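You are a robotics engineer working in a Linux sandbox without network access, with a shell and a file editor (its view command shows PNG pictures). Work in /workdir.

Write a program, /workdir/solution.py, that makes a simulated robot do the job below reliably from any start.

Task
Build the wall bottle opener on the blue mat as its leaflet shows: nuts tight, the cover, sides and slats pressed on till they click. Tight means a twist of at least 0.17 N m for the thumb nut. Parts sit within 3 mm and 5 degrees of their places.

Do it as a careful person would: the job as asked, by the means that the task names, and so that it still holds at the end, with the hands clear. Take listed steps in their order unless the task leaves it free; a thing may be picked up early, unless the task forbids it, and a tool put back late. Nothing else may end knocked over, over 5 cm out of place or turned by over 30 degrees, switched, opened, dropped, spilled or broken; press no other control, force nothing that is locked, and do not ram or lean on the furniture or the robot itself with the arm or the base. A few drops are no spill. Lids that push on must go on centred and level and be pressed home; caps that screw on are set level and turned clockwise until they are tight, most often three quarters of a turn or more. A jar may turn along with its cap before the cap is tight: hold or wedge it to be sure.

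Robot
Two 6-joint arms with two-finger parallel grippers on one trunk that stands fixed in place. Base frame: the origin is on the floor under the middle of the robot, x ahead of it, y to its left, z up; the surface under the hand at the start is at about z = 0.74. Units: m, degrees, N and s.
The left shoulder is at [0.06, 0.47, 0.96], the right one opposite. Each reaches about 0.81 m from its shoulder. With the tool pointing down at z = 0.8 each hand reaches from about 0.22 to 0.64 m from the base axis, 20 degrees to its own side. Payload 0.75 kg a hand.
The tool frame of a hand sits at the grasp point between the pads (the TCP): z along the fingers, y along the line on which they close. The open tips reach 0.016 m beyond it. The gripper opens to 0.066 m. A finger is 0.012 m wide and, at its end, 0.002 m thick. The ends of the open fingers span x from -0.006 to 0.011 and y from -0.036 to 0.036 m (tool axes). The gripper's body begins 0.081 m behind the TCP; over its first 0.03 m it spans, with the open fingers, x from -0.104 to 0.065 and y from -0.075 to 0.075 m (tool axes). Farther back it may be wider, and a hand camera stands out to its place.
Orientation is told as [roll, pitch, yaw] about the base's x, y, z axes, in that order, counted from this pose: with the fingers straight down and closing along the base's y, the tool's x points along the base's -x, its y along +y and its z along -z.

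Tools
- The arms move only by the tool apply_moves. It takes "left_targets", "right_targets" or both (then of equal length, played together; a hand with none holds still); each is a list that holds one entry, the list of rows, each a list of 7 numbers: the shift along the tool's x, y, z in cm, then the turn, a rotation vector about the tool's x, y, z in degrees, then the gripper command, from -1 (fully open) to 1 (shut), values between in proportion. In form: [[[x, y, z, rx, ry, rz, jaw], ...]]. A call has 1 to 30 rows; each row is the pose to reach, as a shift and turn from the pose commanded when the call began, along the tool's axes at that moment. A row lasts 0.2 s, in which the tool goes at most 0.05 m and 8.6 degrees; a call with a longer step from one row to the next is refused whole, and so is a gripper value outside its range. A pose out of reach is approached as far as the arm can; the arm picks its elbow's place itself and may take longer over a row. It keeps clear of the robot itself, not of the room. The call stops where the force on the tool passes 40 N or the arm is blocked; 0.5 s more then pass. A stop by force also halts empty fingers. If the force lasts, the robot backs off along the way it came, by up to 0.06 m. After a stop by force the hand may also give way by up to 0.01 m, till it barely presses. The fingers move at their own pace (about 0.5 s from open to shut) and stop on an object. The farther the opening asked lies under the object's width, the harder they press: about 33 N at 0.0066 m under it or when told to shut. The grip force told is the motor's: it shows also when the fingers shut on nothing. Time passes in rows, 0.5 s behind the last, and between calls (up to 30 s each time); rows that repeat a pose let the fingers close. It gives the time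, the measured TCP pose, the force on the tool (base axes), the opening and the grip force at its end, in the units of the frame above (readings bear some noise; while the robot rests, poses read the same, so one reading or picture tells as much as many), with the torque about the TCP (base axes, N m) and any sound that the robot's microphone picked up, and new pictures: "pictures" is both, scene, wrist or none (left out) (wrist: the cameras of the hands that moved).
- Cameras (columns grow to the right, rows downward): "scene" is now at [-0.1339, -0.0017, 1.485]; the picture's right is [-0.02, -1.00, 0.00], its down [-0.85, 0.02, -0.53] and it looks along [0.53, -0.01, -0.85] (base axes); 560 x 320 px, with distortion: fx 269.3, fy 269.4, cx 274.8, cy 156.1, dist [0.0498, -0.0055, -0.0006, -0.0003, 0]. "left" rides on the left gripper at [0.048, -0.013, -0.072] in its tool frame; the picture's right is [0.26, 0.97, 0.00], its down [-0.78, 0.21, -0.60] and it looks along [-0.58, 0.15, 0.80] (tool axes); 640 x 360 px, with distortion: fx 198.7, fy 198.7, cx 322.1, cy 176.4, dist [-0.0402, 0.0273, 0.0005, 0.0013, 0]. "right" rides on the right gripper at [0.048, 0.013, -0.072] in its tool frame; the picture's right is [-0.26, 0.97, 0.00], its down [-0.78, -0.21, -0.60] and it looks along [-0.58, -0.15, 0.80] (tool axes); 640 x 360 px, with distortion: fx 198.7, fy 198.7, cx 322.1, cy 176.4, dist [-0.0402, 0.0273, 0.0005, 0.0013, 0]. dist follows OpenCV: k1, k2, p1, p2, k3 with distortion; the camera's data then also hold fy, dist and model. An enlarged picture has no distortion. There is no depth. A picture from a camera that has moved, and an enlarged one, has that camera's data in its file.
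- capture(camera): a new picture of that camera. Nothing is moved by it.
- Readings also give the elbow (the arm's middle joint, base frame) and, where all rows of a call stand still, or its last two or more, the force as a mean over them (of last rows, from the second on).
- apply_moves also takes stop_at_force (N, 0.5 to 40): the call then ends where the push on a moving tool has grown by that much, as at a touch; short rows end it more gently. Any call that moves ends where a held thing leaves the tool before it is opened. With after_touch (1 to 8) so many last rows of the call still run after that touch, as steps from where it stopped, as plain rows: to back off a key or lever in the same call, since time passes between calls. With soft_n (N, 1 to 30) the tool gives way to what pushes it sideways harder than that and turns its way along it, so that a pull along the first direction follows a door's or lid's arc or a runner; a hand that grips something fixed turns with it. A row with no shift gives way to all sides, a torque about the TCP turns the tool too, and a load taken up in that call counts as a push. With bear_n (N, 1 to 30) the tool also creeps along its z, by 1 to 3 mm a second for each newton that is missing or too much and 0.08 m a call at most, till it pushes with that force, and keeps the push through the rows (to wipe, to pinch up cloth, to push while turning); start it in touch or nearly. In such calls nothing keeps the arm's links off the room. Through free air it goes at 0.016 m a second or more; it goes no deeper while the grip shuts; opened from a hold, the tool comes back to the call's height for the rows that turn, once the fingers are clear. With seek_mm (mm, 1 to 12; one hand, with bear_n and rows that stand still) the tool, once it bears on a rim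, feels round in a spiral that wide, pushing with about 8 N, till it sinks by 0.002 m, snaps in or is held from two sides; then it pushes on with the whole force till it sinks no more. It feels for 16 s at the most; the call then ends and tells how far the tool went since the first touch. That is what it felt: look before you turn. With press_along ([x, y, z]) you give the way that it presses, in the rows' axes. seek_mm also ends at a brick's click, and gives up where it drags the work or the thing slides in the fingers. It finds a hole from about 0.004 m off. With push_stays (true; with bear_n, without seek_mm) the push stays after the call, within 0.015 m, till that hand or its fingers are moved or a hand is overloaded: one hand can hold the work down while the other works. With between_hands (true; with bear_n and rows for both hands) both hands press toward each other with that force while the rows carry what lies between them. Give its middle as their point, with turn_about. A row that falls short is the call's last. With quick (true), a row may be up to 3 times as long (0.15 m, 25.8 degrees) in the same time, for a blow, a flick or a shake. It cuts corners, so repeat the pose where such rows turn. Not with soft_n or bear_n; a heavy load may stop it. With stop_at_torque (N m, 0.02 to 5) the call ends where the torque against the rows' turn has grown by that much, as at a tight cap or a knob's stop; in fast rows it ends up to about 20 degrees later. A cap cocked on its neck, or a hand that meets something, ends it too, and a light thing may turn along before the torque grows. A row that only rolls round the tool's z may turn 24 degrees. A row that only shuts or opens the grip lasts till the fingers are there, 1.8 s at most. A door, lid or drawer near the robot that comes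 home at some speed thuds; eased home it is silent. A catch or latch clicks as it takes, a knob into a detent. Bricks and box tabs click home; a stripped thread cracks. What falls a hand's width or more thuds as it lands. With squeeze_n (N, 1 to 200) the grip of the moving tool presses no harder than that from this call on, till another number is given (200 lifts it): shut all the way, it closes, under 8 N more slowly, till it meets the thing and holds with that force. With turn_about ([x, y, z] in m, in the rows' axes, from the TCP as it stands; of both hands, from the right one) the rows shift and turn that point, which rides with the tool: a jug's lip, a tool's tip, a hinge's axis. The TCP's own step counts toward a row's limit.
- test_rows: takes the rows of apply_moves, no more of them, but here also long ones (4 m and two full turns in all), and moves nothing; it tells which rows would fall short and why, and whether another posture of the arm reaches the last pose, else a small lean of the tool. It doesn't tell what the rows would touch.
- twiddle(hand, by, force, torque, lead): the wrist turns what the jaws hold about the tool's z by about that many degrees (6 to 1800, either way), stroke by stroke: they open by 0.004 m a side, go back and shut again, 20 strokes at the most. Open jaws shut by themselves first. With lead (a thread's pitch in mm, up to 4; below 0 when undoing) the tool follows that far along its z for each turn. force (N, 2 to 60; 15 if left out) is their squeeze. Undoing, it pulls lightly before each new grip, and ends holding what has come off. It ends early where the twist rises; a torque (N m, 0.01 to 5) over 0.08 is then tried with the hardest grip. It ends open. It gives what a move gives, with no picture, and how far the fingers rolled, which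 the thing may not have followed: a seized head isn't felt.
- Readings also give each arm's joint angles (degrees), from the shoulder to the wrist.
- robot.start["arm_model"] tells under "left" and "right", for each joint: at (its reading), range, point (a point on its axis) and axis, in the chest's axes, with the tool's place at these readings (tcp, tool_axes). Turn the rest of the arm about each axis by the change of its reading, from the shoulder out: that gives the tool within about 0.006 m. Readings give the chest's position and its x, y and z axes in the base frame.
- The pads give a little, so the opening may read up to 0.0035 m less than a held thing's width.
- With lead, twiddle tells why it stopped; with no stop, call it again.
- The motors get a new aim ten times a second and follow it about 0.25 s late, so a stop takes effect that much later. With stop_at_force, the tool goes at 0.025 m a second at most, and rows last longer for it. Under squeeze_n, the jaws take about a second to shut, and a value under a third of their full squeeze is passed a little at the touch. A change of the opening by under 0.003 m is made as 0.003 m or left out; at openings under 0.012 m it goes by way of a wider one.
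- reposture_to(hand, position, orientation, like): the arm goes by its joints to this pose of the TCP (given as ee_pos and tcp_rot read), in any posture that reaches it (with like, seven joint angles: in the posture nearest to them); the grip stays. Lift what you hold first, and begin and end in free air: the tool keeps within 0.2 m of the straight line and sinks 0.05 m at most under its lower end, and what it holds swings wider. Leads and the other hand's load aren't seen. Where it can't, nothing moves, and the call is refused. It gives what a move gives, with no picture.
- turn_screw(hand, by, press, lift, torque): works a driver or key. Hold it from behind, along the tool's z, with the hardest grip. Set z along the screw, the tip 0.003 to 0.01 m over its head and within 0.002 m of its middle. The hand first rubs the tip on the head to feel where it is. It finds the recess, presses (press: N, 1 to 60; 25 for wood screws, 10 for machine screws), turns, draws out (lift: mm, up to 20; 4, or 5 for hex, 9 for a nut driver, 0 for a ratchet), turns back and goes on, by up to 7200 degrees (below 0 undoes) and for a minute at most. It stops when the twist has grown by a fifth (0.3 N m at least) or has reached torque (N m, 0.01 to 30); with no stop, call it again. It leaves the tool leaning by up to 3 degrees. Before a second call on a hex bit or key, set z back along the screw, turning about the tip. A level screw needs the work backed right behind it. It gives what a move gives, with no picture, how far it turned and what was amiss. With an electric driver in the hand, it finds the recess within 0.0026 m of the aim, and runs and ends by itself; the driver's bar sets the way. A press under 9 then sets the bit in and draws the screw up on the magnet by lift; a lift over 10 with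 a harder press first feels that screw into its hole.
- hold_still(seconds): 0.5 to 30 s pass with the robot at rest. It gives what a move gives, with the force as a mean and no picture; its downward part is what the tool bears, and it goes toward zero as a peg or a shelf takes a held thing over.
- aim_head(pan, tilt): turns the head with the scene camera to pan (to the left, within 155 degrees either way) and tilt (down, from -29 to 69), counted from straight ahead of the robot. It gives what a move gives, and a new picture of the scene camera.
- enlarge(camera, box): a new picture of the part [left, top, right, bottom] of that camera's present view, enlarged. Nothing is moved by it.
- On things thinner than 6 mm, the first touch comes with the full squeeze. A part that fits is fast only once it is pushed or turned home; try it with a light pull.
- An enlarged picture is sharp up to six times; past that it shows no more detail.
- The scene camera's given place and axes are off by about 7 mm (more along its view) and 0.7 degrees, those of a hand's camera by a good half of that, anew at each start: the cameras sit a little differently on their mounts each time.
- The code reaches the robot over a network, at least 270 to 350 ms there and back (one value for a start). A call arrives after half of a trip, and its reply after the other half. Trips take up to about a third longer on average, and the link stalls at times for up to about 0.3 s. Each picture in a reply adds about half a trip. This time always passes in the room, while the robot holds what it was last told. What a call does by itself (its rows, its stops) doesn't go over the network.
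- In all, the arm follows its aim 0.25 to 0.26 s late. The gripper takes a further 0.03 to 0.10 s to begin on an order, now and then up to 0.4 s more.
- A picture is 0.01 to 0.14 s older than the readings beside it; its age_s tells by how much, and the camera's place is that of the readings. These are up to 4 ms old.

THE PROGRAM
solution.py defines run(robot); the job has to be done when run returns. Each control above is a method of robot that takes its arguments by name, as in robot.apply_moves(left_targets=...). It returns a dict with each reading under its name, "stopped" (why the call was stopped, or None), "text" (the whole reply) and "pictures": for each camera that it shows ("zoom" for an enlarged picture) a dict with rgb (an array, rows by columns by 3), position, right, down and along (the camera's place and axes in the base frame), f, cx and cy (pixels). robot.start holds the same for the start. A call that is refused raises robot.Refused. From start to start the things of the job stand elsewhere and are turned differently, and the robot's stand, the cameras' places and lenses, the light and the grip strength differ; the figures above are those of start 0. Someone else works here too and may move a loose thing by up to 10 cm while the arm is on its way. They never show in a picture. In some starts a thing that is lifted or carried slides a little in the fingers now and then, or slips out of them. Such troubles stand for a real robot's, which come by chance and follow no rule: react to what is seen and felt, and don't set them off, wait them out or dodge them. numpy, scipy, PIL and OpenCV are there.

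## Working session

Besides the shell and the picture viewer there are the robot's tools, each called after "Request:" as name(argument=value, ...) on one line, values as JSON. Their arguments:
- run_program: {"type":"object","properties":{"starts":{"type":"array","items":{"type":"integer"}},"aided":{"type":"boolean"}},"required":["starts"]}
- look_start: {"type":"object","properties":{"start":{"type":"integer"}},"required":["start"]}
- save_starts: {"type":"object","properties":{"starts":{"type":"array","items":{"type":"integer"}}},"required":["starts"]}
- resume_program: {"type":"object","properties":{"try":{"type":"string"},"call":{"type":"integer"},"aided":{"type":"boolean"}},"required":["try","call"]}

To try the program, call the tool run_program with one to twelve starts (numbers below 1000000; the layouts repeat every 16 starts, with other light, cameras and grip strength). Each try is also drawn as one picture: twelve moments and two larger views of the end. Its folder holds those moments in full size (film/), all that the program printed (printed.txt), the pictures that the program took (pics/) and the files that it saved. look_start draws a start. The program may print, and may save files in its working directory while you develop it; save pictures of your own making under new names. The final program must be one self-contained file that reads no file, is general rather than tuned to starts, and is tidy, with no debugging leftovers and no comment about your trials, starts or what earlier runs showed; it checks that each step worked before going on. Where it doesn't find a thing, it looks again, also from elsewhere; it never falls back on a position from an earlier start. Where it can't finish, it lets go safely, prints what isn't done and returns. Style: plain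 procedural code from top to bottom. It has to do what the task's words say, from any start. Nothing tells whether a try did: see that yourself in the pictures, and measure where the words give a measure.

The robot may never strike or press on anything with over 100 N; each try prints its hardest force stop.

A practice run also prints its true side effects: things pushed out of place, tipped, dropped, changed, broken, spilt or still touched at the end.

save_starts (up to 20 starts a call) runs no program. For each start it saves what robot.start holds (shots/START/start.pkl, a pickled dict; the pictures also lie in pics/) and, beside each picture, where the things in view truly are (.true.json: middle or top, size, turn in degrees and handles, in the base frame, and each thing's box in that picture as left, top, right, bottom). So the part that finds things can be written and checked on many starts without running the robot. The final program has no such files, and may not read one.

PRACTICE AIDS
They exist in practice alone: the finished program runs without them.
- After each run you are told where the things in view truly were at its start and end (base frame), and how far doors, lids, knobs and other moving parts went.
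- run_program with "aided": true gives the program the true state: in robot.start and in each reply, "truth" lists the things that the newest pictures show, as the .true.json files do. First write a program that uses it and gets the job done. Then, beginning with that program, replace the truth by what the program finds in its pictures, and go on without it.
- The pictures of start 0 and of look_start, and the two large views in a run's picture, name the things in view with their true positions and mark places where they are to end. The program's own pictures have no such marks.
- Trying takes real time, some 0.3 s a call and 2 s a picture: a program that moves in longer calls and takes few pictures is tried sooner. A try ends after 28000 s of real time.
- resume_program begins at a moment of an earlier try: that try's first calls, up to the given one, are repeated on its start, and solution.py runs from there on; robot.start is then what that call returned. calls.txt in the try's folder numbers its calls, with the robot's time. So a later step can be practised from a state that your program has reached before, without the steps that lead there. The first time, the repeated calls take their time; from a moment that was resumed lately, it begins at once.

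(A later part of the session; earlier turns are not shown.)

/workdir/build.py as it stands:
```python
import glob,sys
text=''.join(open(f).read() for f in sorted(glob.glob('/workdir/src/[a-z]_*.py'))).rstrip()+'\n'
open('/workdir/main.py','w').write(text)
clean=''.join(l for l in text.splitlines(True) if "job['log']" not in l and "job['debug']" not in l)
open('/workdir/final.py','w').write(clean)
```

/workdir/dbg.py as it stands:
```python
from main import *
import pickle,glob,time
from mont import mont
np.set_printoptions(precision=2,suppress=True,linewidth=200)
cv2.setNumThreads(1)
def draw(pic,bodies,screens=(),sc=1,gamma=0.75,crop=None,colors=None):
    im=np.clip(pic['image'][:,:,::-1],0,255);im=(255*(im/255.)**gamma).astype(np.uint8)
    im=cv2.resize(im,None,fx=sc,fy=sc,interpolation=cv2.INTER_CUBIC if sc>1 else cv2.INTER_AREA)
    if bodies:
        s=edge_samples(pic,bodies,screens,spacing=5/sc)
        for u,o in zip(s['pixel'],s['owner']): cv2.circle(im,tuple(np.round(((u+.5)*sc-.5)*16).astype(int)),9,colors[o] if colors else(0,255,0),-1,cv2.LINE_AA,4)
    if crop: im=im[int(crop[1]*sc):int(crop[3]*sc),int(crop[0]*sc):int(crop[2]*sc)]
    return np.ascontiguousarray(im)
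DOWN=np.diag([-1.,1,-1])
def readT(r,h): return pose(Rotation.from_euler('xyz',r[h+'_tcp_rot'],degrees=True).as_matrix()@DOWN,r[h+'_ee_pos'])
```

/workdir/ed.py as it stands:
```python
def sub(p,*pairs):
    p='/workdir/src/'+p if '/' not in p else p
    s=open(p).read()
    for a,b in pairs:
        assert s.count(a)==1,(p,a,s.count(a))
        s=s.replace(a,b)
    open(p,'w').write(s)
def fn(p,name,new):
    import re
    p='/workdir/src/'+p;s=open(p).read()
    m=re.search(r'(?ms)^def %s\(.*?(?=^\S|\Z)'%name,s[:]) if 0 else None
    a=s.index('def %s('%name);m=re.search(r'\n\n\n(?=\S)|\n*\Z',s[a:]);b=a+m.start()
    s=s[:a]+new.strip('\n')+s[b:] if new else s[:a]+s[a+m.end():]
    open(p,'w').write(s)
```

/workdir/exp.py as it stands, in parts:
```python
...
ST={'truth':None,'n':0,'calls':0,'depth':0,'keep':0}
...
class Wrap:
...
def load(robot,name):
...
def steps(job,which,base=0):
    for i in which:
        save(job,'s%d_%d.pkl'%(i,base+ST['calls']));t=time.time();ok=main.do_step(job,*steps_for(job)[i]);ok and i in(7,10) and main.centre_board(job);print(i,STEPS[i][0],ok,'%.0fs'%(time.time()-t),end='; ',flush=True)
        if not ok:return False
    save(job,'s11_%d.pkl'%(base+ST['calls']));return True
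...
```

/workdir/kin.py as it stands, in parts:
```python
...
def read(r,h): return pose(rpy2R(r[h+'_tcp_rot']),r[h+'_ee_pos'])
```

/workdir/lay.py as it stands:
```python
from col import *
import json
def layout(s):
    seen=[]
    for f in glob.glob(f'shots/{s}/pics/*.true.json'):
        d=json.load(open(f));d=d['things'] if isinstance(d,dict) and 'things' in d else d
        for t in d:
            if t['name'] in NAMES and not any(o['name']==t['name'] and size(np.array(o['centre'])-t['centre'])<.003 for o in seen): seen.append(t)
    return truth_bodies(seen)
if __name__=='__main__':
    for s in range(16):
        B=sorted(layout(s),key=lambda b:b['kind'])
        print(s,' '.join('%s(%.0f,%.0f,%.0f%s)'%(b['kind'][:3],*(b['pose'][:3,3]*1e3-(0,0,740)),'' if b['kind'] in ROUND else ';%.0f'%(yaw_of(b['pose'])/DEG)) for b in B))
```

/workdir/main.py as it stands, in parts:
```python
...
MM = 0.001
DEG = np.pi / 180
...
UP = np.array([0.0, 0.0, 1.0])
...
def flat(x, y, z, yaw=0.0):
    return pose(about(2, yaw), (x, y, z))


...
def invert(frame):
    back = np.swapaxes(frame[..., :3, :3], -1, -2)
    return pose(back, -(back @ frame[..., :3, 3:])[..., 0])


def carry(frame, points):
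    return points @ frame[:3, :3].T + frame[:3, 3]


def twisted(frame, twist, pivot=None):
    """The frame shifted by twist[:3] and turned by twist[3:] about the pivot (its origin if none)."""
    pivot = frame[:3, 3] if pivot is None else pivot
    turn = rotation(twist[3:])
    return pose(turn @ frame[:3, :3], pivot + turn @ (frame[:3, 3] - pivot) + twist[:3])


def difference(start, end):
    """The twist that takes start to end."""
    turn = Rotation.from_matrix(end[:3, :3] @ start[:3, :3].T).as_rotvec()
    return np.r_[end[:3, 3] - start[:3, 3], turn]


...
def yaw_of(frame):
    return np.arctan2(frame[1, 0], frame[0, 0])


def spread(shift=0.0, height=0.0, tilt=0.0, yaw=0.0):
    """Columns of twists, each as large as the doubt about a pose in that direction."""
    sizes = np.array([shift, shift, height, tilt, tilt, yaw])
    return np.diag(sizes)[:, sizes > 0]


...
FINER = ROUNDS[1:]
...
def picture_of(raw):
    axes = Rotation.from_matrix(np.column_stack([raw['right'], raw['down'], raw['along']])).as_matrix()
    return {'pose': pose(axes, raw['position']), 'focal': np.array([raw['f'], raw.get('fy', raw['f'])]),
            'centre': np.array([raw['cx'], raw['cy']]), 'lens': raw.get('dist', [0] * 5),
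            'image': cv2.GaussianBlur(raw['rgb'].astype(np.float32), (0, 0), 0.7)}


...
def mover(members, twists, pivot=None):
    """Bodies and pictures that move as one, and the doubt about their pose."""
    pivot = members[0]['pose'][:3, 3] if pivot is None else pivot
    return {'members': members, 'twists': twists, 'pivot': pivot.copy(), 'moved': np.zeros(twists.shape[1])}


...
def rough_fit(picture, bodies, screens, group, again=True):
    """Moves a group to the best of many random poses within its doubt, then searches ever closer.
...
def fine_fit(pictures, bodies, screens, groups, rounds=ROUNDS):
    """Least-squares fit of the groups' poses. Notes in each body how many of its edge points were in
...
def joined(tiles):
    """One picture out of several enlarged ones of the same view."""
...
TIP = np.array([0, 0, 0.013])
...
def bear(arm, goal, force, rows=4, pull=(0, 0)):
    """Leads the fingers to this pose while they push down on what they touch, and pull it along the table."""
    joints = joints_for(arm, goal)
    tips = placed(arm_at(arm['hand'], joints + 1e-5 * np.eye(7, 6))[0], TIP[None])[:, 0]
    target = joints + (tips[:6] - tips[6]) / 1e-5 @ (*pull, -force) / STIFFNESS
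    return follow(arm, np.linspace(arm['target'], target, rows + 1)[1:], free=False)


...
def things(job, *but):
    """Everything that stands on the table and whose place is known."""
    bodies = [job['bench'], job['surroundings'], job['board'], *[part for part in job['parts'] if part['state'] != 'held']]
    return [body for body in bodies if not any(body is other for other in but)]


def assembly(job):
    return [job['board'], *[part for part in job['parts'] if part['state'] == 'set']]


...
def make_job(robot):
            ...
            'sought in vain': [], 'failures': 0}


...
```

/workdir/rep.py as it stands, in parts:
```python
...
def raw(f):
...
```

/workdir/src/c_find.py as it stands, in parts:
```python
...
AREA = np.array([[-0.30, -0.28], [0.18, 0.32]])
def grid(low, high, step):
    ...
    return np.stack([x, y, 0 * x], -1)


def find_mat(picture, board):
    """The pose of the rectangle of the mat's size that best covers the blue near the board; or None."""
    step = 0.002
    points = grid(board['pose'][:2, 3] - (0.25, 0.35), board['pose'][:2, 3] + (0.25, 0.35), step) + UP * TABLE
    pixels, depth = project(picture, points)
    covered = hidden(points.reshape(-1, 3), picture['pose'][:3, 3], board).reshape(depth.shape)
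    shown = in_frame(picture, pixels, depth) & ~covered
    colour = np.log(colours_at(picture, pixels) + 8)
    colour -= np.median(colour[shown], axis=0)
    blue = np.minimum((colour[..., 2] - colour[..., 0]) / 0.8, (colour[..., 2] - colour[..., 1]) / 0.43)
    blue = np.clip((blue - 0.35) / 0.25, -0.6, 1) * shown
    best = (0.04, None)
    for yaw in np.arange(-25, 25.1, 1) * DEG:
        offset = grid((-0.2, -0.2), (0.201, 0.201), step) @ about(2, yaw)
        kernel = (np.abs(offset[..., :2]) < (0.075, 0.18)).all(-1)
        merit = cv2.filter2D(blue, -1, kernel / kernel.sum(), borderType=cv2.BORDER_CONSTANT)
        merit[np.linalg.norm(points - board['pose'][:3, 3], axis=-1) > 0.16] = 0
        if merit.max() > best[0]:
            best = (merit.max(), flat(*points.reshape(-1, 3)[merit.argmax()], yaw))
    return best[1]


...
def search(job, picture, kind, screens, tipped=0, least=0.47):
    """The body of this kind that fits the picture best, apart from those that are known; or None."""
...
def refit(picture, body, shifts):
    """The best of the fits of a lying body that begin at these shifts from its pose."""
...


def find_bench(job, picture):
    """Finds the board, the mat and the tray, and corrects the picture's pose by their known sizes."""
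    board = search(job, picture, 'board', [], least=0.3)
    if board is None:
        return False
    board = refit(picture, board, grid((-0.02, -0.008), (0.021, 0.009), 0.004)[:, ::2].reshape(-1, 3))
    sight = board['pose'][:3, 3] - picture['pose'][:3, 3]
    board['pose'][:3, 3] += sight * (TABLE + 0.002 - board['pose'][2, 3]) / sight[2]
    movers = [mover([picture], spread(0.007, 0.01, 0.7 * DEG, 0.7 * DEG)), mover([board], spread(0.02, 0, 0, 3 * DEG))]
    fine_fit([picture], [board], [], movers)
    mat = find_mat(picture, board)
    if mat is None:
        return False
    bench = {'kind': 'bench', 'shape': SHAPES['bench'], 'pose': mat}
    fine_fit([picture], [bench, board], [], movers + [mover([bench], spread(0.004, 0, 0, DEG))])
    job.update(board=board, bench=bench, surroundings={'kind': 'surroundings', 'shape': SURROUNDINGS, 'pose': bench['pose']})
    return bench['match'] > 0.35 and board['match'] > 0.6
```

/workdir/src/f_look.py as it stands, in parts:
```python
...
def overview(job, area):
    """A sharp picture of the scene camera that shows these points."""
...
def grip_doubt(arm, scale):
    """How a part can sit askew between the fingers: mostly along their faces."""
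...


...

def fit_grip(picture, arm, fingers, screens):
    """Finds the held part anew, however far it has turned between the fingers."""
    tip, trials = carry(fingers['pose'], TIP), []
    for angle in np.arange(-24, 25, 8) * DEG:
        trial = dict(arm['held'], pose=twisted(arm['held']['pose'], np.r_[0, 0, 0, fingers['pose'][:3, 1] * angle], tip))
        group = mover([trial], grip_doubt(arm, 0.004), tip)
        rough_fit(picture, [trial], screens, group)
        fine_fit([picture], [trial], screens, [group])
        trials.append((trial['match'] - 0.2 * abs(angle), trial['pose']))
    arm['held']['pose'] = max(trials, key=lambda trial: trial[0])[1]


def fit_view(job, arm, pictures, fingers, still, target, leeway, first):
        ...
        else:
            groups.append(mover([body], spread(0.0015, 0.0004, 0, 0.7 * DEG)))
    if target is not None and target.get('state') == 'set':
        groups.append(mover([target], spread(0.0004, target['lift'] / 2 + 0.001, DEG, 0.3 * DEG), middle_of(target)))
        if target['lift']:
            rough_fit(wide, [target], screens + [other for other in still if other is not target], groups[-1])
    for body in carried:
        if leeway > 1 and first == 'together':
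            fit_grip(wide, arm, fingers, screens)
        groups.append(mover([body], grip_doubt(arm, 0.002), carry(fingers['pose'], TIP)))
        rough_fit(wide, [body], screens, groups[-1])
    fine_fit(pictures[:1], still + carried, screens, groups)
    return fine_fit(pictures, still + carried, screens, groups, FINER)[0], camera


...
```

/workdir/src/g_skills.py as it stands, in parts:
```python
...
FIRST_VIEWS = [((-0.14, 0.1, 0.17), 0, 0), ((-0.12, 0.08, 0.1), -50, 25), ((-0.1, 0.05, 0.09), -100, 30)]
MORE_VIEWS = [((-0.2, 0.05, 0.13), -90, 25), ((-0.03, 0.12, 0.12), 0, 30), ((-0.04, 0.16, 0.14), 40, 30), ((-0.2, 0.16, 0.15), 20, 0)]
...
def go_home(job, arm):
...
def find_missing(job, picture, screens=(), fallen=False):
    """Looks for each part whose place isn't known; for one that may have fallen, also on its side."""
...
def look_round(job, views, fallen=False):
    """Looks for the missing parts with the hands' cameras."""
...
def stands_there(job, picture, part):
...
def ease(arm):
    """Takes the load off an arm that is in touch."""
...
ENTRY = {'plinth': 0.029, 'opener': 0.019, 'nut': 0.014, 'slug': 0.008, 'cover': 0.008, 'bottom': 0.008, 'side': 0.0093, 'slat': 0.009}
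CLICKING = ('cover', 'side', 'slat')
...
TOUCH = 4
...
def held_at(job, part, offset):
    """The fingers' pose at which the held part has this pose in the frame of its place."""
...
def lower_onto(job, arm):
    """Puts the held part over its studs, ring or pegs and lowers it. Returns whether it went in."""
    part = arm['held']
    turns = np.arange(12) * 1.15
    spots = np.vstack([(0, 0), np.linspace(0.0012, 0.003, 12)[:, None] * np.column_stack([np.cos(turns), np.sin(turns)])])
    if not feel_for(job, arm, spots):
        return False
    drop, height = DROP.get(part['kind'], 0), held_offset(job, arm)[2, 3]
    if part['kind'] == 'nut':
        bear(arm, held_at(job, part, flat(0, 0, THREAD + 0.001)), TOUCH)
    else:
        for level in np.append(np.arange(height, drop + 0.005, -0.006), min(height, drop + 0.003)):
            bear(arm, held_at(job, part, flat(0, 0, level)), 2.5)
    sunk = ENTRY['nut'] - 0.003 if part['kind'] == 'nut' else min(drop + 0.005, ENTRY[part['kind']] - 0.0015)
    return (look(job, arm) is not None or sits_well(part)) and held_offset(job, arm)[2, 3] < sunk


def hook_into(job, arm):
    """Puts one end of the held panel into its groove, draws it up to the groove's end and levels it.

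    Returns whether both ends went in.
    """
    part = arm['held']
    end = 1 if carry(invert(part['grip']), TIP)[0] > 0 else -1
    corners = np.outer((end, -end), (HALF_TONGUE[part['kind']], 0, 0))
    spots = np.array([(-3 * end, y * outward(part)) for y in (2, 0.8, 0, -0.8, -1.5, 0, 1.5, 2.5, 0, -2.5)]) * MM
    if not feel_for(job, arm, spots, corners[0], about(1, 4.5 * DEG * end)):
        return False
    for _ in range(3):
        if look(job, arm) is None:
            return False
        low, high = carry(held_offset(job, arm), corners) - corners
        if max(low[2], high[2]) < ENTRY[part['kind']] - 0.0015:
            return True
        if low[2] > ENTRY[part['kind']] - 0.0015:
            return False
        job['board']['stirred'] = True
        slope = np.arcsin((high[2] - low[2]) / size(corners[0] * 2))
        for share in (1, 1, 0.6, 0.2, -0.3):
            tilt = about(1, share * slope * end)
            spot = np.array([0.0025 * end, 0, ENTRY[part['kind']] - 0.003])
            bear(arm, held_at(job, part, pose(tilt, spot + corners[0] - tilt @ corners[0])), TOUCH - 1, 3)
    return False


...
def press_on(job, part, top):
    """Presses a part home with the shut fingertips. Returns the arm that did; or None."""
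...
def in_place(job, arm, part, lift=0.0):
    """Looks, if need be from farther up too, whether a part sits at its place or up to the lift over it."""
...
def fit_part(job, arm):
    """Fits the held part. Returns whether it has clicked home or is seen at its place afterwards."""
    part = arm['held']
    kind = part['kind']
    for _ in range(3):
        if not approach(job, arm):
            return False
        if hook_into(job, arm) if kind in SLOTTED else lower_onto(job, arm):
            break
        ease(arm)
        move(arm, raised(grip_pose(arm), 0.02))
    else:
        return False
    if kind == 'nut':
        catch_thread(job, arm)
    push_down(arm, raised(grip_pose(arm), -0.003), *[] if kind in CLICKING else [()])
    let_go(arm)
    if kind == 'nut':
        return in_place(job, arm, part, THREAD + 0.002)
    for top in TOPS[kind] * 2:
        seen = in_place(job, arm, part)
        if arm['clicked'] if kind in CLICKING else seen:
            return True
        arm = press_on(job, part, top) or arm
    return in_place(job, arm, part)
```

```bash
cd /workdir; for s in 30 34 36 37 40 41 42 45 47 33; do echo == $s; sed -n '/PLAN cover (.fit/,/PLAN bottom/p' runs/032_start$s/log.txt | sed -n '/lower_onto/,$p' | grep -v 'L[0-9]' | head -16 | cut -c1-110; done
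```

```text
== 30
#460 lower_onto
 #465   bear 4 [-1.2 -0.3  3.1 -0.1  0.3  0.1] [-2.0, -1.8, 4.9]
 #466   bear 2.5 [ 0.1 -0.3  2.2 -0.   0.2  0.1] [-12.0, -12.5, 8.4]
#468 push_down
 #469 !! snap None []
 #469   bear 8 [ 1.4 -0.1  0.5  0.4 -2.9  0.3] [8.6, 9.3, 12.7]
#474 over place [ 0.47  0.05 -0.07] [ 0.3  -0.03 -0.32]
#474 PLAN bottom ('fit', 'right', 0.4, 25, array([-0.,  0., 30.]))
== 34
#554 lower_onto
 #559   bear 4 [-0.1 -0.4  8.1 -0.1 -0.1 -0. ] [-3.0, -4.0, 7.0]
 #560   bear 4 [ 0.3 -0.5  4.2  0.1  0.5 -0.1] [-7.9, -8.4, 6.4]
 #561   bear 2.5 [ 0.  -0.6  3.8 -0.1  0.3  0. ] [7.9, 6.7, 2.4]
#563 push_down
 #564 !! snap None []
 #564   bear 8 [-0.4 -1.2  0.8 -0.  -0.5 -0. ] [3.1, 1.3, 9.2]
#569 over place [ 0.36 -0.16  0.18] [ 0.16 -0.18 -0.09]
#569 PLAN bottom ('fit', 'right', 1.4, 35, array([-8., -0., 30.]))
== 36
#542 lower_onto
 #547   bear 4 [-0.8  0.4  2.7  0.4  0.2 -0. ] [-2.7, -1.0, 6.5]
 #548   bear 2.5 [ 0.4 -0.2  1.2  0.2  0.2  0.1] [-8.1, -6.4, 7.0]
#550 push_down
 #551 !! snap None []
 #551   bear 8 [ 0.3 -1.   0.6 -0.4 -2.   0.3] [-6.0, -4.9, 13.8]
#556 over place [ 0.55 -0.32 -0.1 ] [ 0.55 -0.45 -0.27]
#556 PLAN bottom ('fit', 'right', 0.4, 25, array([ 0., -0., 30.]))
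== 37
#468 lower_onto
 #473   bear 4 [-0.1  0.   6.5 -0.   0.1 -0. ] [0.5, -1.3, 6.7]
 #474   bear 4 [ 0.5 -0.1  7.  -0.2  0.2 -0.1] [14.0, -9.4, -2.5]
 #475   bear 4 [ 0.6  0.   7.1 -0.2  0.2 -0. ] [8.9, -4.6, -4.0]
 #476   bear 4 [ 0.6  0.1  7.1 -0.1  0.1 -0. ] [13.2, -8.0, -2.9]
 #477   bear 4 [ 0.7  0.3  7.2 -0.3  0.2  0. ] [16.3, -8.5, -2.7]
 #478   bear 4 [ 0.6  0.3  7.2 -0.3  0.2  0.1] [3.7, -1.2, 2.4]
 #479   bear 4 [ 0.6  0.1  7.  -0.4  0.2  0.2] [7.8, -2.4, -0.4]
 #480   bear 4 [ 0.7  0.6  7.1 -0.3 -0.   0.3] [0.2, 1.4, 0.3]
 #481   bear 4 [ 0.2  0.3  6.6 -0.1 -0.2  0.4] [-8.7, 7.0, 4.1]
 #482   bear 4 [ 0.1  0.3  4.4  0.2 -0.3  0.5] [-7.1, 4.8, 4.3]
 #483   bear 2.5 [ 0.3 -0.4  0.9  0.2 -0.2  0.2] [0.0, 0.3, 3.9]
#485 push_down
 #486 !! snap None []
 #486   bear 8 [ 0.3 -1.4 -0.7 -0.5  0.3  0.4] [4.3, -2.6, 14.6]
#491 over place [ 0.26 -0.06  0.13] [ 0.09 -0.21 -0.18]
== 40
#506 lower_onto
 #511   bear 4 [-0.5  1.6  5.8  0.3  0.1  0.2] [1.9, -2.3, 5.7]
 #512   bear 4 [0.3 1.5 2.5 0.6 0.  0.4] [-7.0, 7.1, 2.7]
 #513   bear 2.5 [-0.2  1.4  0.7  0.3  0.   0. ] [-0.8, 1.4, 6.2]
#515 push_down
 #516 !! snap None []
 #516   bear 8 [-0.2 -1.  -0.9 -5.  -1.3  0. ] [0.8, -1.7, 12.9]
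#521 over place [ 0.36 -0.31 -0.02] [ 0.2  -0.37 -0.25]
#521 PLAN bottom ('fit', 'left', 0.6, 30, array([ 8.,  0., 30.]))
== 41
#509 lower_onto
 #514   bear 4 [ 1.5  0.6  3.8  0.1 -0.2 -0.2] [-0.4, 0.0, 5.5]
 #515   bear 2.5 [ 0.4 -0.6  0.6  0.1 -0.2 -0.2] [-7.7, 5.3, 6.0]
#517 push_down
 #518 !! snap None []
 #518   bear 8 [ 0.2 -0.7 -1.9 -0.   0.1 -0.5] [-11.9, 8.9, 13.9]
#523 over place [0.22 0.15 0.18] [ 0.07 -0.04 -0.16]
#523 PLAN bottom ('fit', 'right', 2.8, 40, array([-24.,   0.,  30.]))
== 42
#540 lower_onto
 #545   bear 4 [ 0.2  0.8  5.3  0.1 -0.2  0. ] [8.4, 8.3, 3.0]
 #546   bear 2.5 [-0.4  0.8  5.1 -0.   0.   0.1] [-10.3, -8.0, 3.2]
 #547   bear 2.5 [-0.2  1.2  3.2 -0.   0.   0.1] [-10.1, -10.1, 6.5]
#549 push_down
 #550   bear 8 [ 0.8  1.2  1.2 -0.5 -1.6  0.9] [2.0, 2.2, 11.7]
 #551   bear 13 [ 1.   1.2  1.1 -0.4 -1.7  0.8] [9.2, 8.7, 18.1]
 #552   bear 18 [ 0.7  0.9  0.7 -0.8 -1.8  1.3] [0.4, 1.3, 23.2]
 #553 !! snap None []
 #553   bear 23 [ 0.5  0.7  0.2 -1.1 -1.8  1.3] [5.8, 5.2, 25.5]
#558 over place [ 0.06  0.41 -0.16] [ 0.01  0.38 -0.23]
#558 PLAN bottom ('fit', 'left', 0.1, 20, array([-0.,  0., 30.]))
== 45
#456 lower_onto
 #461   bear 4 [-1.2 -0.1  7.7  0.1  0.3 -0.1] [-3.7, -3.0, 8.9]
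 #462   bear 4 [ 0.2 -0.1  4.8  0.2  0.5  0. ] [-6.2, -6.9, 5.4]
 #463   bear 2.5 [ 0.5  0.1  1.5  0.1 -0.1 -0.1] [3.7, 4.3, 4.7]
#465 push_down
 #466 !! snap None []
 #466   bear 8 [ 2.6 -0.4  0.1 -0.4 -4.1 -0.2] [2.7, 4.0, 13.4]
#471 over place [ 0.3   0.36 -0.1 ] [ 0.16  0.21 -0.36]
#471 PLAN bottom ('fit', 'right', 0.5, 25, array([-8., -0., 30.]))
== 47
#487 lower_onto
 #492   bear 4 [ 0.  -2.1  4.  -0.4  0.2 -0.1] [3.1, 3.8, 5.3]
 #493   bear 2.5 [-0.6 -0.7  2.1 -0.1  0.3 -0.1] [-12.4, -11.3, 6.7]
#495 push_down
 #496   bear 8 [-0.7  2.9  1.5 11.6  0.3 -0.6] [0.9, 1.1, 10.4]
 #497 !! snap None []
 #497   bear 13 [-0.4  3.3 -1.  11.5  0.2 -0.6] [-1.4, -0.3, 12.7]
#502 over place [-0.1   0.78 -0.07] [-0.43  0.7  -0.55]
#502 PLAN bottom ('fit', 'right', 0.2, 20, array([ 0.,  0., 30.]))
== 33
#455 lower_onto
 #460   bear 4 [-0.2  0.6  7.1 -0.  -0.1  0.1] [-4.5, 3.9, 6.5]
 #461   bear 4 [ 0.1  0.5  6.6 -0.1  0.3 -0. ] [12.1, -9.2, -1.8]
 #462   bear 4 [ 0.2  0.6  6.7 -0.   0.3 -0. ] [6.2, -6.2, -1.8]
 #463   bear 4 [ 0.3  0.5  6.7 -0.1  0.4 -0.1] [9.0, -7.5, -1.5]
 #464   bear 4 [ 0.5  0.5  6.7 -0.1  0.3 -0. ] [11.5, -6.5, -2.0]
 #465   bear 4 [ 0.2  0.4  5.   0.  -0.2 -0.1] [-6.8, 5.3, 4.1]
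 #466   bear 2.5 [-0.3  0.2  1.4  0.2 -0.1 -0.1] [-7.0, 4.9, 2.1]
 #467   bear 2.5 [-0.5 -0.1  0.7 -0.   0.  -0. ] [0.2, -0.6, 4.9]
#469 push_down
 #470   bear 8 [-1.2 -0.6 -0.1 -0.9  2.6 -0. ] [-5.9, 3.3, 16.7]
 #471   bear 13 [-1.1 -0.5 -1.2 -0.7  2.7  0.1] [-1.5, 0.3, 18.1]
 #472   bear 18 [-0.9 -0.5 -3.4 -0.7  2.5  0.1] [-4.2, 2.8, 20.2]
 #473   bear 23 [-0.8 -0.5 -3.4 -0.7  2.5  0.2] [1.5, 0.1, 26.3]
 #474   bear 28 [-0.6 -0.6 -3.5 -0.6  2.5  0.4] [0.1, 1.5, 31.3]
 #475   bear 32 [-0.5 -0.7 -3.5 -0.5  2.5  0.4] [-4.2, 3.2, 34.7]
```

```bash
cd /workdir; grep -n '!!' runs/032_start41/log.txt | grep -v torque | head -20; n=$(grep -n 'force' runs/032_start41/log.txt | head -1 | cut -d: -f1); sed -n "$((n-32)),$((n+22))p" runs/032_start41/log.txt | cut -c1-190; echo; grep -n -B12 -A14 'FAILED nut' runs/032_start42/log.txt | cut -c1-190 | head -60
```

```text
201: #518 !! snap None []
266: #607 !! None stopped in row 3 (right hand): the force on the tool passed its limit at 40 N (the readings are from after the stop); the commanded pose is now the measured one []
275:  #620 !! snap None []
338: #698 !! snap None []
355: #729 !! snap None []
376: #775 !! snap None []
 #570 pull [ 2.7  -4.53] 8 61 [ 3.85 -5.32]
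 #571   bear 3 [-3.5  4.9  0.2  0.3 -0.2  0.4] [10.0, 18.2, -4.2]
 #571 pull [ 3.66 -5.93] 11 61 [ 3.43 -5.01]
 #572   bear 3 [-2.3  3.9 -0.1  0.3 -0.2  0.3] [9.0, 18.8, -3.1]
 #572 pull [ 4.3  -7.06] 15 61 [ 2.31 -4.04]
 #573   bear 3 [-0.3 -0.5 -0.1 -0.2 -0.3  0.3] [8.5, 17.3, -2.7]
 #573 pull [ 4.38 -6.91] 23 61 [0.29 0.54]
 #574   bear 3 [ 1.8 -2.9 -0.1 -0.3 -0.4  0.1] [9.3, 18.5, -2.8]
 #574 pull [ 3.86 -6.08] 32 61 [-1.87  2.97]
 #575   bear 3 [ 1.  -1.4 -0.  -0.4 -0.4  0. ] [10.1, 15.6, -3.0]
 #575 pull [ 3.56 -5.67] 40 61 [-1.08  1.44]
 #576   bear 3 [ 1.1 -0.9 -0.  -0.  -0.4 -0. ] [9.5, 16.5, -4.3]
 #576 pull [ 3.24 -5.41] 48 61 [-1.13  0.92]
 #577   bear 3 [ 0.9 -0.3  0.1  0.  -0.4  0.3] [8.8, 16.3, -4.8]
 #577 pull [ 2.96 -5.34] 55 61 [-0.99  0.26]
 #578   bear 3 [ 0.7  1.1  0.1  0.  -0.1  0.1] [8.8, 13.8, -5.1]
 #578 pull [ 2.76 -5.66] 59 61 [-0.74 -1.16]
 #582 L67 ok x1 m0.74 brd 0.84/135 cam 0.9/0.3 board 0.84/135 true [ 0.  0. 24.] err [-0.   0.   0.5] tilt 0/0
#582 PLAN side ('fit', 'right', 6.7, 45, array([ 0.,  0., 34.]))
#582 take_hold
 #586 L68 ok x1 m0.71 brd 0.78/180 cam 1.4/0.1 side 0.66/331 true [ -41. -202.   35.] err [-0.9  0.   0.3] tilt 0/0
#593 L69 ok x1 m0.74 brd 0.75/163 cam 0.5/0.3 side 0.74/491 true [112.  48.  92.] err [-1.3 -1.4  0. ] tilt 0/0 at [-2.3 -3.3 50.9  0.4 -0.   0.3]
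#594 hook_into
 #597 L70 ok x1 m0.73 brd 0.56/73 cam 0.6/0.1 side 0.70/432 true [110.  46.  58.] err [-1.  -1.6 -0.3] tilt 5/4 at [ 1.7 -1.3 16.7 -0.1 -4.5 -0.1]
 #599   bear 4 [ 2.5  0.7  3.9  0.4 -4.   0.2] [-12.6, -3.9, 6.2]
 #601 L71 ok x1 m0.73 brd 0.59/59 cam 0.3/0.1 side 0.71/339 true [110.  44.  45.] err [-0.6 -1.3 -0. ] tilt 4/4 at [ 1.   0.5  4.  -0.1 -4.2  0.2]
#601 push_down
 #602   bear 8 [ 2.2 -0.2  3.8 -0.1 -4.4  0.4] [-6.2, -4.7, 16.5]
 #603   bear 13 [ 2.  -0.3  3.3  0.1 -4.5 -0.1] [9.7, 4.5, 18.8]
 #604   bear 18 [ 2.  -0.4  3.2  0.1 -4.6 -0.1] [12.4, 4.7, 23.3]
 #605   bear 23 [ 1.9 -0.4  3.1  0.  -4.5 -0.1] [-12.0, -4.2, 30.4]
 #606   bear 28 [ 2.  -0.5  2.8 -0.1 -4.5 -0.2] [-5.4, -1.3, 35.0]
 #607 !! None stopped in row 3 (right hand): the force on the tool passed its limit at 40 N (the readings are from after the stop); the commanded pose is now the measured one []
 #607   bear 32 [ 2.2 -0.1  4.   0.1 -4.7 -0.1] [-9.1, -3.4, 2.3]
#613 L72 ok x5 m0.69 brd 0.59/151 cam 0.6/0.1 side 0.62/413 true [108.  44.  42.] err [ 0.  -1.   0.1] tilt 0/0
#613 over place [-0.    0.16  1.07] [-0.49  0.06  1.  ]
#613 press_on
 #615 L73 ok x1 m0.78 brd 0.84/80 cam 0.4/0.2 
 #617 push_down
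  #618   bear 8 [-0.7  1.3  1.6  0.  -0.1  0.2] [-7.7, -6.2, 11.3]
  #619   bear 13 [-0.7  1.2  1.4 -0.1  0.1  0.2] [-8.9, -7.2, 16.3]
  #620 !! snap None []
  #620   bear 18 [-0.7  1.3  0.2 -0.  -0.2  0.2] [15.3, 10.8, 22.7]
#625 L74 ok x1 m0.75 brd 0.78/169 cam 0.4/0.1 side 0.78/590 true [108.  44.  41.] err [ 0.1 -1.  -0.3] tilt 0/0
#625 over place [-0.2   0.08 -0.33] [-0.37 -0.05 -0.55]
#625 centre_board
 #625 slide_board
  #625 take_hold
   #627 L75 ok x1 m0.74 brd 0.79/102 cam 0.5/0.2 board 0.79/102 true [ 0.  0. 24.] err [-0.   0.   0.5] tilt 0/0
  #631   bear 3 [-1.4 -4.7 -0.2 -1.1  0.3 -0.7] [-17.1, -15.5, 11.8]
  #631 pull [0.42 1.4 ] 2 54 [1.49 4.98]
  #632   bear 3 [ 0.1 -4.  -0.4 -0.8  0.4 -0.5] [-16.1, -17.1, 10.2]
  #632 pull [0.4  2.59] 6 54 [-0.07  4.26]
  #633   bear 3 [-0.1 -5.5 -0.2 -0.8  0.5 -0.6] [-15.1, -17.2, 11.0]
  #633 pull [0.45 4.19] 8 54 [0.19 5.71]

37- #108   bear 2.5 [-1.6  2.5  4.3  0.8  0.2 -0.3] [-7.9, -3.6, 2.7]
38- #110 L18 ok x1 m0.72 brd 0.68/506 cam 0.4/0.0 opener 0.83/277 true [-91.  -0.  43.] err [0.8 0.5 1. ] tilt 1/0 at [-0.6  0.6  3.5  0.7  0.  -0. ]
39-#110 push_down
40-#115 L19 ok x1 m0.74 brd 0.65/529 cam 0.0/0.1 opener 0.86/334 true [-91.  -0.  40.] err [0.9 0.4 0.9] tilt 0/0
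41-#115 over place [-0.24 -0.42  0.78] [-0.4  -0.56  0.07]
42-#115 PLAN nut ('rest', 'left', 4.1, 40, array([ 0., -0., 12.]))
43-#115 take_hold
44- #120 L20 ok x1 m0.78 brd 0.89/25 cam 2.4/0.3 nut 0.74/256 true [224. -13.   8.] err [ 0.9 -1.1 -0.1] tilt 0/0
45-#126 put_down
46- #132 L21 BAD x5 m0.57 brd 0.87/78 cam 9.0/0.2 nut 0.40/167 true [110. 214.  37.] err [-4.7 -0.  11.8] tilt 0/2 at [-1.5 -4.  40.1  0.2  0.3 -0.1]
47- #134 L22 BAD x5 m0.60 brd 0.86/78 cam 0.2/0.0 nut 0.39/193 true [110. 213.  38.] err [ 2.9  2.  15. ] tilt 0/2 at [-1.4 -3.6 40.3  0.2  0.3 -0.1]
48-#134 put_down FALSE
49:#134 FAILED nut
50-#134 free_hand
51- #134 put_down
52-  #137 L23 BAD x5 m0.58 brd 0.83/84 cam 0.3/0.0 nut 0.38/184 true [100. 211.  34.] err [ 3.5  2.3 15.4] tilt 1/2 at [-2.5  5.9 36.7 -0.   0.7  4.7]
53-  #139 L24 BAD x5 m0.57 brd 0.82/83 cam 0.7/0.2 nut 0.34/161 true [100. 212.  34.] err [ 5.4  1.7 15.5] tilt 1/2 at [-2.   4.6 36.5 -0.1  0.9  4.7]
54- #139 put_down FALSE
55-#142 free_hand FALSE
56-#142 survey
57-#149 PLAN nut ('fit', 'right', 3.5, 25, array([-0., -0., 12.]))
58-#149 take_hold
59- #153 L25 ok x1 m0.71 brd 0.73/104 cam 2.1/0.4 nut 0.66/140 true [ 94. 208.  12.] err [6.5 0.2 0.6] tilt 1/0
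60-#160 L26 ok x1 m0.72 brd 0.69/466 cam 0.6/0.2 nut 0.80/259 true [-140.   -3.   77.] err [ 1.6 -0.3  1.2] tilt 1/1 at [ 4.5 -1.2 32.7 -0.3 -0.8  0.7]
61-#161 lower_onto
62- #164 L27 ok x5 m0.69 brd 0.65/385 cam 0.7/0.2 nut 0.78/259 true [-136.    1.   65.] err [ 1.6 -0.7  0.3] tilt 0/0 at [-0.3 -0.  19.8 -0.3  0.1 -0.2]
63- #166   bear 4 [-0.4 -0.2 13.9 -0.1  0.  -0.2] [-0.9, -0.5, 7.2]
```

```bash
cd /workdir; cp -r src src_032; export PYTHONPATH=.:$PYTHONPATH OMP_NUM_THREADS=1; cat > /tmp/e1.py <<'EOF'
from ed import *
fn('g_skills.py','survey','''
def follow_board(job, picture):
    """Brings the board, with what is built on it, up to the picture; if it has left its place, it is looked for all round."""
    board, built = job['board'], assembly(job)

    def fit_from(frame):
        trial = [dict(body, pose=frame @ invert(board['pose']) @ body['pose']) for body in built]
        group = mover(trial, spread(0.006, 0, 0, 1.5 * DEG))
        rough_fit(picture, trial, [], group)
        return fine_fit([picture], trial, things(job, *built), [group])[0], trial
    fits = [fit_from(board['pose'])]
    if fits[0][0] < 0.6 and (found := search(job, picture, 'board', [], least=0.3)):
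        found = refit(picture, found, BOARD_SHIFTS)['pose']
        turn = yaw_of(found) + np.pi * (found[:3, 0] @ board['pose'][:3, 0] < 0)
        fits.append(fit_from(flat(*found[:2, 3], board['pose'][2, 3], turn)))
    match, fitted = max(fits, key=lambda fit: fit[0])
    for body, new in zip(built, fitted if match > 0.4 else built):
        body['pose'] = new['pose']
    board['stirred'] = True


def survey(job, lost=None):
    """Checks from above that all is where it was, and finds anew what isn't, first of all the lost part."""
    job['parts'] = [part for part in job['parts'] if part is not lost]
    for arm in job['arms']:
        go_home(job, arm)
    picture = overview(job, carry(job['bench']['pose'], grid(*AREA, 0.04).reshape(-1, 3)))
    follow_board(job, picture)
    job['parts'] = [part for part in job['parts'] if part['state'] != 'loose' or stands_there(job, picture, part)]
    find_missing(job, picture, fallen=True)
    look_round(job, FIRST_VIEWS + MORE_VIEWS, fallen=True)
''')
sub('c_find.py',("board = refit(picture, board, grid((-0.02, -0.008), (0.021, 0.009), 0.004)[:, ::2].reshape(-1, 3))","board = refit(picture, board, BOARD_SHIFTS)"),
 ('''def find_mat(picture, board):''','''BOARD_SHIFTS = grid((-0.02, -0.008), (0.021, 0.009), 0.004)[:, ::2].reshape(-1, 3)


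def find_mat(picture, board):'''))
sub('g_skills.py',
("""    sunk = ENTRY['nut'] - 0.003 if""","""    if part['kind'] in CLICKING:
        ease(arm)
    sunk = ENTRY['nut'] - 0.003 if"""),
("""        if max(low[2], high[2]) < ENTRY[part['kind']] - 0.0015:
            return True
""","""        if max(low[2], high[2]) < ENTRY[part['kind']] - 0.0015:
            bear(arm, held_at(job, part, flat(0, 0, max(low[2], 0.002))), TOUCH - 1)
            return True
"""),
("""        arm = press_on(job, part, top) or arm
    return in_place(job, arm, part)""","""        arm = press_on(job, part, top) or arm
    return seen or in_place(job, arm, part)"""))
fn('f_look.py','fit_grip','''
def fit_grip(pictures, arm, fingers, screens):
    """Finds the held part anew, however far it has turned or slid down between the fingers."""
    tip, trials = carry(fingers['pose'], TIP), []
    for angle, sink in [*itertools.product(range(-24, 25, 8), [0]), *itertools.product((-10, 0, 10), (5, 10, 15))]:
        trial = dict(arm['held'], pose=twisted(arm['held']['pose'], np.r_[-UP * sink * MM, fingers['pose'][:3, 1] * angle * DEG], tip))
        group = mover([trial], grip_doubt(arm, 0.003), tip)
        rough_fit(pictures[0], [trial], screens, group, False)
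        fine_fit(pictures[:1], [trial], screens, [group])
        fine_fit(pictures, [trial], screens, [group], FINER)
        trials.append((trial['match'] - 0.003 * (abs(angle) + sink), trial['pose']))
    arm['held']['pose'] = max(trials, key=lambda trial: trial[0])[1]
''')
sub('f_look.py',("fit_grip(wide, arm, fingers, screens)","fit_grip(pictures, arm, fingers, screens)"))
EOF
python3 /tmp/e1.py; python3 build.py; time python3 t_s39.py; cat solution.py
```

```text
was [0.4608 0.2359 0.7521] -90.36608322679089 [0.5889 0.0928 0.7427] -89.82711261960492
#0 survey
now [0.4594 0.2377 0.752 ] -89.66856000069355 0.8747352845340998 [0.589  0.0925 0.7427] -89.68029019919166
True True
was [0.4594 0.2377 0.752 ] -89.66856000069355 [0.589  0.0925 0.7427] -89.68029019919166
#0 survey
now [0.4595 0.2378 0.7519] -89.58762045404157 0.8775563941878888 [0.589  0.0925 0.7427] -89.68049501672543
True True
import sys; sys.path.insert(0,'/workdir')
from exp import *
def run(robot): whole(robot,1)
real	0m4.270s
user	0m3.906s
sys	0m0.163s
```

```bash
cd /workdir; export PYTHONPATH=.:$PYTHONPATH OMP_NUM_THREADS=1; cat > t_s39b.py <<'EOF'
from exp import *
from rep import raw
class R: 
    start=pickle.load(open('shots/0/start.pkl','rb'))
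ST['f']=sys.stdout
np.set_printoptions(precision=4)
for d in [(0,0,0),(.01,0,0),(0,.015,2),(.02,.02,-5),(-.05,.06,10),(.03,-.09,-20)]:
    j=load(R,'runs/032_start39/s1_68.pkl')
    pic=joined([picture_of(raw('runs/032_start39/pics/%s.png'%f)) for f in ['102_zoom','103_zoom']]);pic['pose']=j['scene fix']@pic['pose']
    B=j['board']['pose'];C=twisted(B,np.r_[d[0],d[1],0,0,0,d[2]*DEG])@invert(B)
    for b in assembly(j):b['pose']=C@b['pose']
    t=time.time();follow_board(j,pic);print(d,difference(B,j['board']['pose'])*U,time.time()-t)
EOF
python3 t_s39b.py; cat > solution.py <<'EOF'
import sys; sys.path.insert(0,'/workdir')
from exp import *
def run(robot):
    job=load(Wrap(robot),'/workdir/runs/032_start42/s2_115.pkl');ST['keep']=1
    steps(job,[2],115)
EOF
```

```text
(0, 0, 0) [ 0.0992 -0.2494  0.      0.      0.      0.1468] 0.05247235298156738
(0.01, 0, 0) [ 0.1077 -0.2502 -0.     -0.      0.      0.1472] 0.05262017250061035
(0, 0.015, 2) [ 0.0992 -0.228  -0.     -0.      0.      0.1563] 0.048044681549072266
(0.02, 0.02, -5) [ 0.1147 -0.2213  0.     -0.     -0.      0.1253] 0.05384016036987305
(-0.05, 0.06, 10) [ 0.0713 -0.2561  0.     -0.059   0.0407  0.0953] 2.3382585048675537
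(0.03, -0.09, -20) [ 0.0716 -0.2558  0.     -0.059   0.0407  0.0952] 2.4756920337677
```

Request:
resume_program(try="032_start42", call=115, aided=true)

```text
start 42: the program crashed; ended at 224 s after 0 calls; force stops 0; side effects: none; picture: runs/033_start42/film.png
truly, at the start (base frame, m): back board middle [0.542, 0.032, 0.766], turned 96.0 degrees; pale plinth middle [0.32, 0.185, 0.757], turned -90.0 degrees; cast opener middle [0.403, 0.185, 0.762], turned -90.0 degrees; crate bottom middle [0.413, 0.04, 0.771], turned -90.0 degrees; magnet slug middle [0.362, -0.198, 0.75], turned -90.0 degrees; thumb nut middle [0.533, 0.255, 0.75], turned 91.0 degrees; crate side middle [0.313, 0.04, 0.777], turned -90.0 degrees; crate slat middle [0.362, -0.059, 0.757], turned -92.0 degrees; thumb nut middle [0.584, 0.249, 0.75], turned -9.0 degrees; crate side middle [0.363, 0.04, 0.777], turned -90.0 degrees; crate slat middle [0.359, -0.137, 0.757], turned -94.0 degrees; magnet cover middle [0.592, -0.193, 0.753], turned 177.0 degrees; end panel middle [0.505, 0.305, 0.874], turned 0.0 degrees; end panel middle [0.505, 0.368, 0.874], turned 0.0 degrees; long divider middle [0.335, 0.408, 0.786], turned -90.0 degrees; short divider middle [0.505, 0.433, 0.781], turned 0.0 degrees
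truly, at the end (base frame, m): back board middle [0.54, 0.031, 0.766], turned 95.0 degrees; pale plinth middle [0.548, -0.06, 0.767], turned -85.0 degrees; cast opener middle [0.548, -0.06, 0.782], turned 95.0 degrees; crate bottom middle [0.413, 0.04, 0.771], turned -90.0 degrees; magnet slug middle [0.362, -0.198, 0.75], turned -90.0 degrees; thumb nut middle [0.533, 0.255, 0.75], turned 91.0 degrees; crate side middle [0.313, 0.04, 0.777], turned -90.0 degrees; crate slat middle [0.362, -0.059, 0.757], turned -92.0 degrees; thumb nut middle [0.584, 0.249, 0.75], turned -9.0 degrees; crate side middle [0.363, 0.039, 0.777], turned -89.0 degrees; crate slat middle [0.359, -0.137, 0.757], turned -94.0 degrees; magnet cover middle [0.592, -0.193, 0.753], turned 177.0 degrees; long divider middle [0.335, 0.408, 0.786], turned -90.0 degrees; leaflet middle [0.762, 0.125, 0.873], turned -100.0 degrees; end panel middle [0.505, 0.368, 0.874], turned 0.0 degrees; end panel middle [0.505, 0.305, 0.874], turned 0.0 degrees
Traceback (most recent call last):
  File "solution.py", line 4, in run
    job=load(Wrap(robot),'/workdir/runs/032_start42/s2_115.pkl');ST['keep']=1
  File "/workdir/exp.py", line 76, in load
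    j={**make_job(robot),**j};ST['job']=j
         ~~~~~~~~^^^^^^^
  File "/workdir/main.py", line 2052, in make_job
    return {'robot': robot, 'arms': [make_arm(robot, hand) for hand in HANDS], 'scene fix': np.eye(4), 'parts': [],
                                     ~~~~~~~~^^^^^^^^^^^^^
  File "/workdir/main.py", line 783, in make_arm
    tool, camera = read_pose(robot.start, hand), picture_of(robot.start['pictures'][hand])
                                                            ~~~~~~~~~~~~~~~~~~~~~~~^^^^^^
KeyError: 'left'
```

```bash
cd /workdir; python3 - <<'EOF'
s=open('exp.py').read()
s=s.replace("    j={**make_job(robot),**j};ST['job']=j\n","")
import re
s=re.sub(r"    for a in j\['arms'\]:a.setdefault\('adrift'.*\n","",s)
open('exp.py','w').write(s)
EOF
```

```text
(no output)
```

Request:
resume_program(try="032_start42", call=115, aided=true)

```text
start 42: the program ran to its end; ended at 593 s after 188 calls; force stops 0; side effects: none; picture: runs/034_start42/film.png
truly, at the start (base frame, m): back board middle [0.542, 0.032, 0.766], turned 96.0 degrees; pale plinth middle [0.32, 0.185, 0.757], turned -90.0 degrees; cast opener middle [0.403, 0.185, 0.762], turned -90.0 degrees; crate bottom middle [0.413, 0.04, 0.771], turned -90.0 degrees; magnet slug middle [0.362, -0.198, 0.75], turned -90.0 degrees; thumb nut middle [0.533, 0.255, 0.75], turned 91.0 degrees; crate side middle [0.313, 0.04, 0.777], turned -90.0 degrees; crate slat middle [0.362, -0.059, 0.757], turned -92.0 degrees; thumb nut middle [0.584, 0.249, 0.75], turned -9.0 degrees; crate side middle [0.363, 0.04, 0.777], turned -90.0 degrees; crate slat middle [0.359, -0.137, 0.757], turned -94.0 degrees; magnet cover middle [0.592, -0.193, 0.753], turned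 177.0 degrees; end panel middle [0.505, 0.305, 0.874], turned 0.0 degrees; end panel middle [0.505, 0.368, 0.874], turned 0.0 degrees; long divider middle [0.335, 0.408, 0.786], turned -90.0 degrees; short divider middle [0.505, 0.433, 0.781], turned 0.0 degrees
truly, at the end (base frame, m): back board middle [0.536, 0.027, 0.766], turned 93.0 degrees; pale plinth middle [0.541, -0.063, 0.767], turned -87.0 degrees; cast opener middle [0.541, -0.063, 0.782], turned 93.0 degrees; crate bottom middle [0.413, 0.04, 0.771], turned -90.0 degrees; magnet slug middle [0.362, -0.198, 0.75], turned -90.0 degrees; thumb nut middle [0.543, -0.108, 0.787], turned -123.0 degrees; crate side middle [0.313, 0.04, 0.777], turned -90.0 degrees; crate slat middle [0.362, -0.059, 0.757], turned -92.0 degrees; thumb nut middle [0.584, 0.249, 0.75], turned -9.0 degrees; crate side middle [0.363, 0.039, 0.777], turned -89.0 degrees; crate slat middle [0.359, -0.137, 0.757], turned -94.0 degrees; magnet cover middle [0.592, -0.193, 0.753], turned 177.0 degrees; long divider middle [0.335, 0.408, 0.786], turned -90.0 degrees; leaflet middle [0.762, 0.125, 0.873], turned -100.0 degrees; end panel middle [0.505, 0.368, 0.874], turned 0.0 degrees; end panel middle [0.505, 0.305, 0.874], turned 0.0 degrees
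2 nut True 622s;
```

```bash
cd /workdir; grep -v '  bear\|pull' runs/034_start42/log.txt | cut -c1-180 | head -50
```

```text
#0 PLAN nut ('rest', 'left', 4.1, 40, array([ 0., -0., 12.]))
#0 take_hold
 #5 L1 ok x1 m0.78 brd 0.90/26 cam 2.4/0.3 nut 0.75/255 true [224. -13.   8.] err [ 1.  -1.1 -0. ] tilt 0/0
#9 put_down
 #14 L2 ok x5 m0.69 brd 0.85/76 cam 8.1/0.2 nut 0.76/239 true [111. 214.  50.] err [5.8 2.2 2.6] tilt 1/1 at [-0.8 -7.6 39.8  0.3  0.6 -0.2]
 #21 L3 ok x5 m0.69 brd 0.82/77 cam 0.5/0.1 nut 0.69/254 true [102. 213.  12.] err [4.6 2.7 2.3] tilt 0/0
#21 PLAN nut ('fit', 'right', 1.1, 30, array([ 0., -0., 12.]))
#21 take_hold
 #27 L4 ok x5 m0.66 brd 0.76/153 cam 1.8/0.2 nut 0.54/247 true [102. 213.  12.] err [2.  0.9 1.7] tilt 0/0
#34 L5 ok x5 m0.71 brd 0.59/375 cam 1.7/0.5 nut 0.82/251 true [-138.   -4.   79.] err [ 1.4 -0.5  0.7] tilt 0/1 at [-4.6  0.7 34.2  0.2 -0.   0.2]
#35 lower_onto
 #38 L6 ok x1 m0.73 brd 0.56/319 cam 0.4/0.3 nut 0.81/251 true [-136.    2.   64.] err [1.  0.  0.3] tilt 0/1 at [ 1.8  0.7 18.8  0.3 -0.2 -0. ]
 #50 L7 ok x1 m0.74 brd 0.61/258 cam 0.4/0.1 nut 0.83/250 true [-135.   -1.   51.] err [ 1.  -0.1  0.6] tilt 1/0 at [-0.4 -0.6  6.1  0.5 -0.6  0.6]
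#50 catch_thread
#58 push_down
#63 L8 ok x1 m0.71 brd 0.64/149 cam 1.2/0.5 nut 0.75/248 true [-134.   -1.   51.] err [-0.1  0.2  0.6] tilt 0/0
#63 over place [0.44 0.6  6.18] [0.25 0.56 5.97]
#63 screw_tight
 #67 L9 ok x1 m0.79 brd 0.78/276 cam 0.8/0.1 nut 0.77/243 true [-134.   -1.   51.] err [-0.2  0.2  0.2] tilt 0/0
 #67 over place [0.41 0.48 5.76] [0.27 0.46 5.61]
 #72 stroke 1 True False 0.005762984998839316
 #77 stroke 2 True False 0.005762984998839316
 #84 L10 ok x1 m0.79 brd 0.75/274 cam 0.9/0.2 nut 0.81/258 true [-135.   -1.   50.] err [0.7 0.6 0.2] tilt 0/0
 #84 over place [-0.08  0.35  4.78] [-0.16  0.34  4.69]
 #84 stroke 3 True False 0.004778345299996323
 #89 stroke 4 True False 0.004778345299996323
 #94 stroke 5 True False 0.004778345299996323
 #101 L11 ok x1 m0.80 brd 0.73/276 cam 0.3/0.1 nut 0.82/259 true [-135.   -1.   49.] err [0.7 0.1 0.1] tilt 0/0
 #101 over place [0.49 0.34 3.69] [0.37 0.31 3.55]
 #101 stroke 6 True False 0.00369080326579152
 #106 stroke 7 True False 0.00369080326579152
 #111 stroke 8 True False 0.00369080326579152
 #118 L12 ok x1 m0.79 brd 0.68/271 cam 0.2/0.1 nut 0.82/257 true [-135.   -1.   48.] err [ 0.7 -0.   0.1] tilt 0/0
 #118 over place [0.64 0.36 2.64] [0.5  0.34 2.48]
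 #118 stroke 9 True False 0.0026352312200209616
 #123 stroke 10 True False 0.0026352312200209616
 #128 stroke 11 True False 0.0026352312200209616
 #135 L13 ok x1 m0.82 brd 0.73/276 cam 0.3/0.0 nut 0.82/257 true [-135.    0.   47.] err [ 0.6 -0.9  0. ] tilt 0/0
 #135 over place [0.46 0.32 1.6 ] [0.33 0.3  1.46]
 #135 stroke 12 True False 0.0015977979440103818
 #140 stroke 13 True False 0.0015977979440103818
 #145 stroke 14 True False 0.0015977979440103818
 #152 L14 ok x1 m0.79 brd 0.72/272 cam 0.2/0.1 nut 0.82/257 true [-135.   -1.   46.] err [ 0.4  1.  -0.1] tilt 0/0
 #152 over place [-0.05  0.17  0.47] [-0.16  0.16  0.35]
 #152 stroke 15 True False 0.0004732059264781485
 #157 stroke 16 True False 0.0004732059264781485
 #162 stroke 17 True False 0.0004732059264781485
 #169 L15 ok x1 m0.80 brd 0.74/270 cam 0.4/0.0 nut 0.82/257 true [-135.   -2.   45.] err [0.4 1.8 0.1] tilt 0/0
 #169 over place [ 0.21  0.12 -0.33] [ 0.08  0.09 -0.48]
 #169 stroke 18 True False -0.00032941461301150277
```

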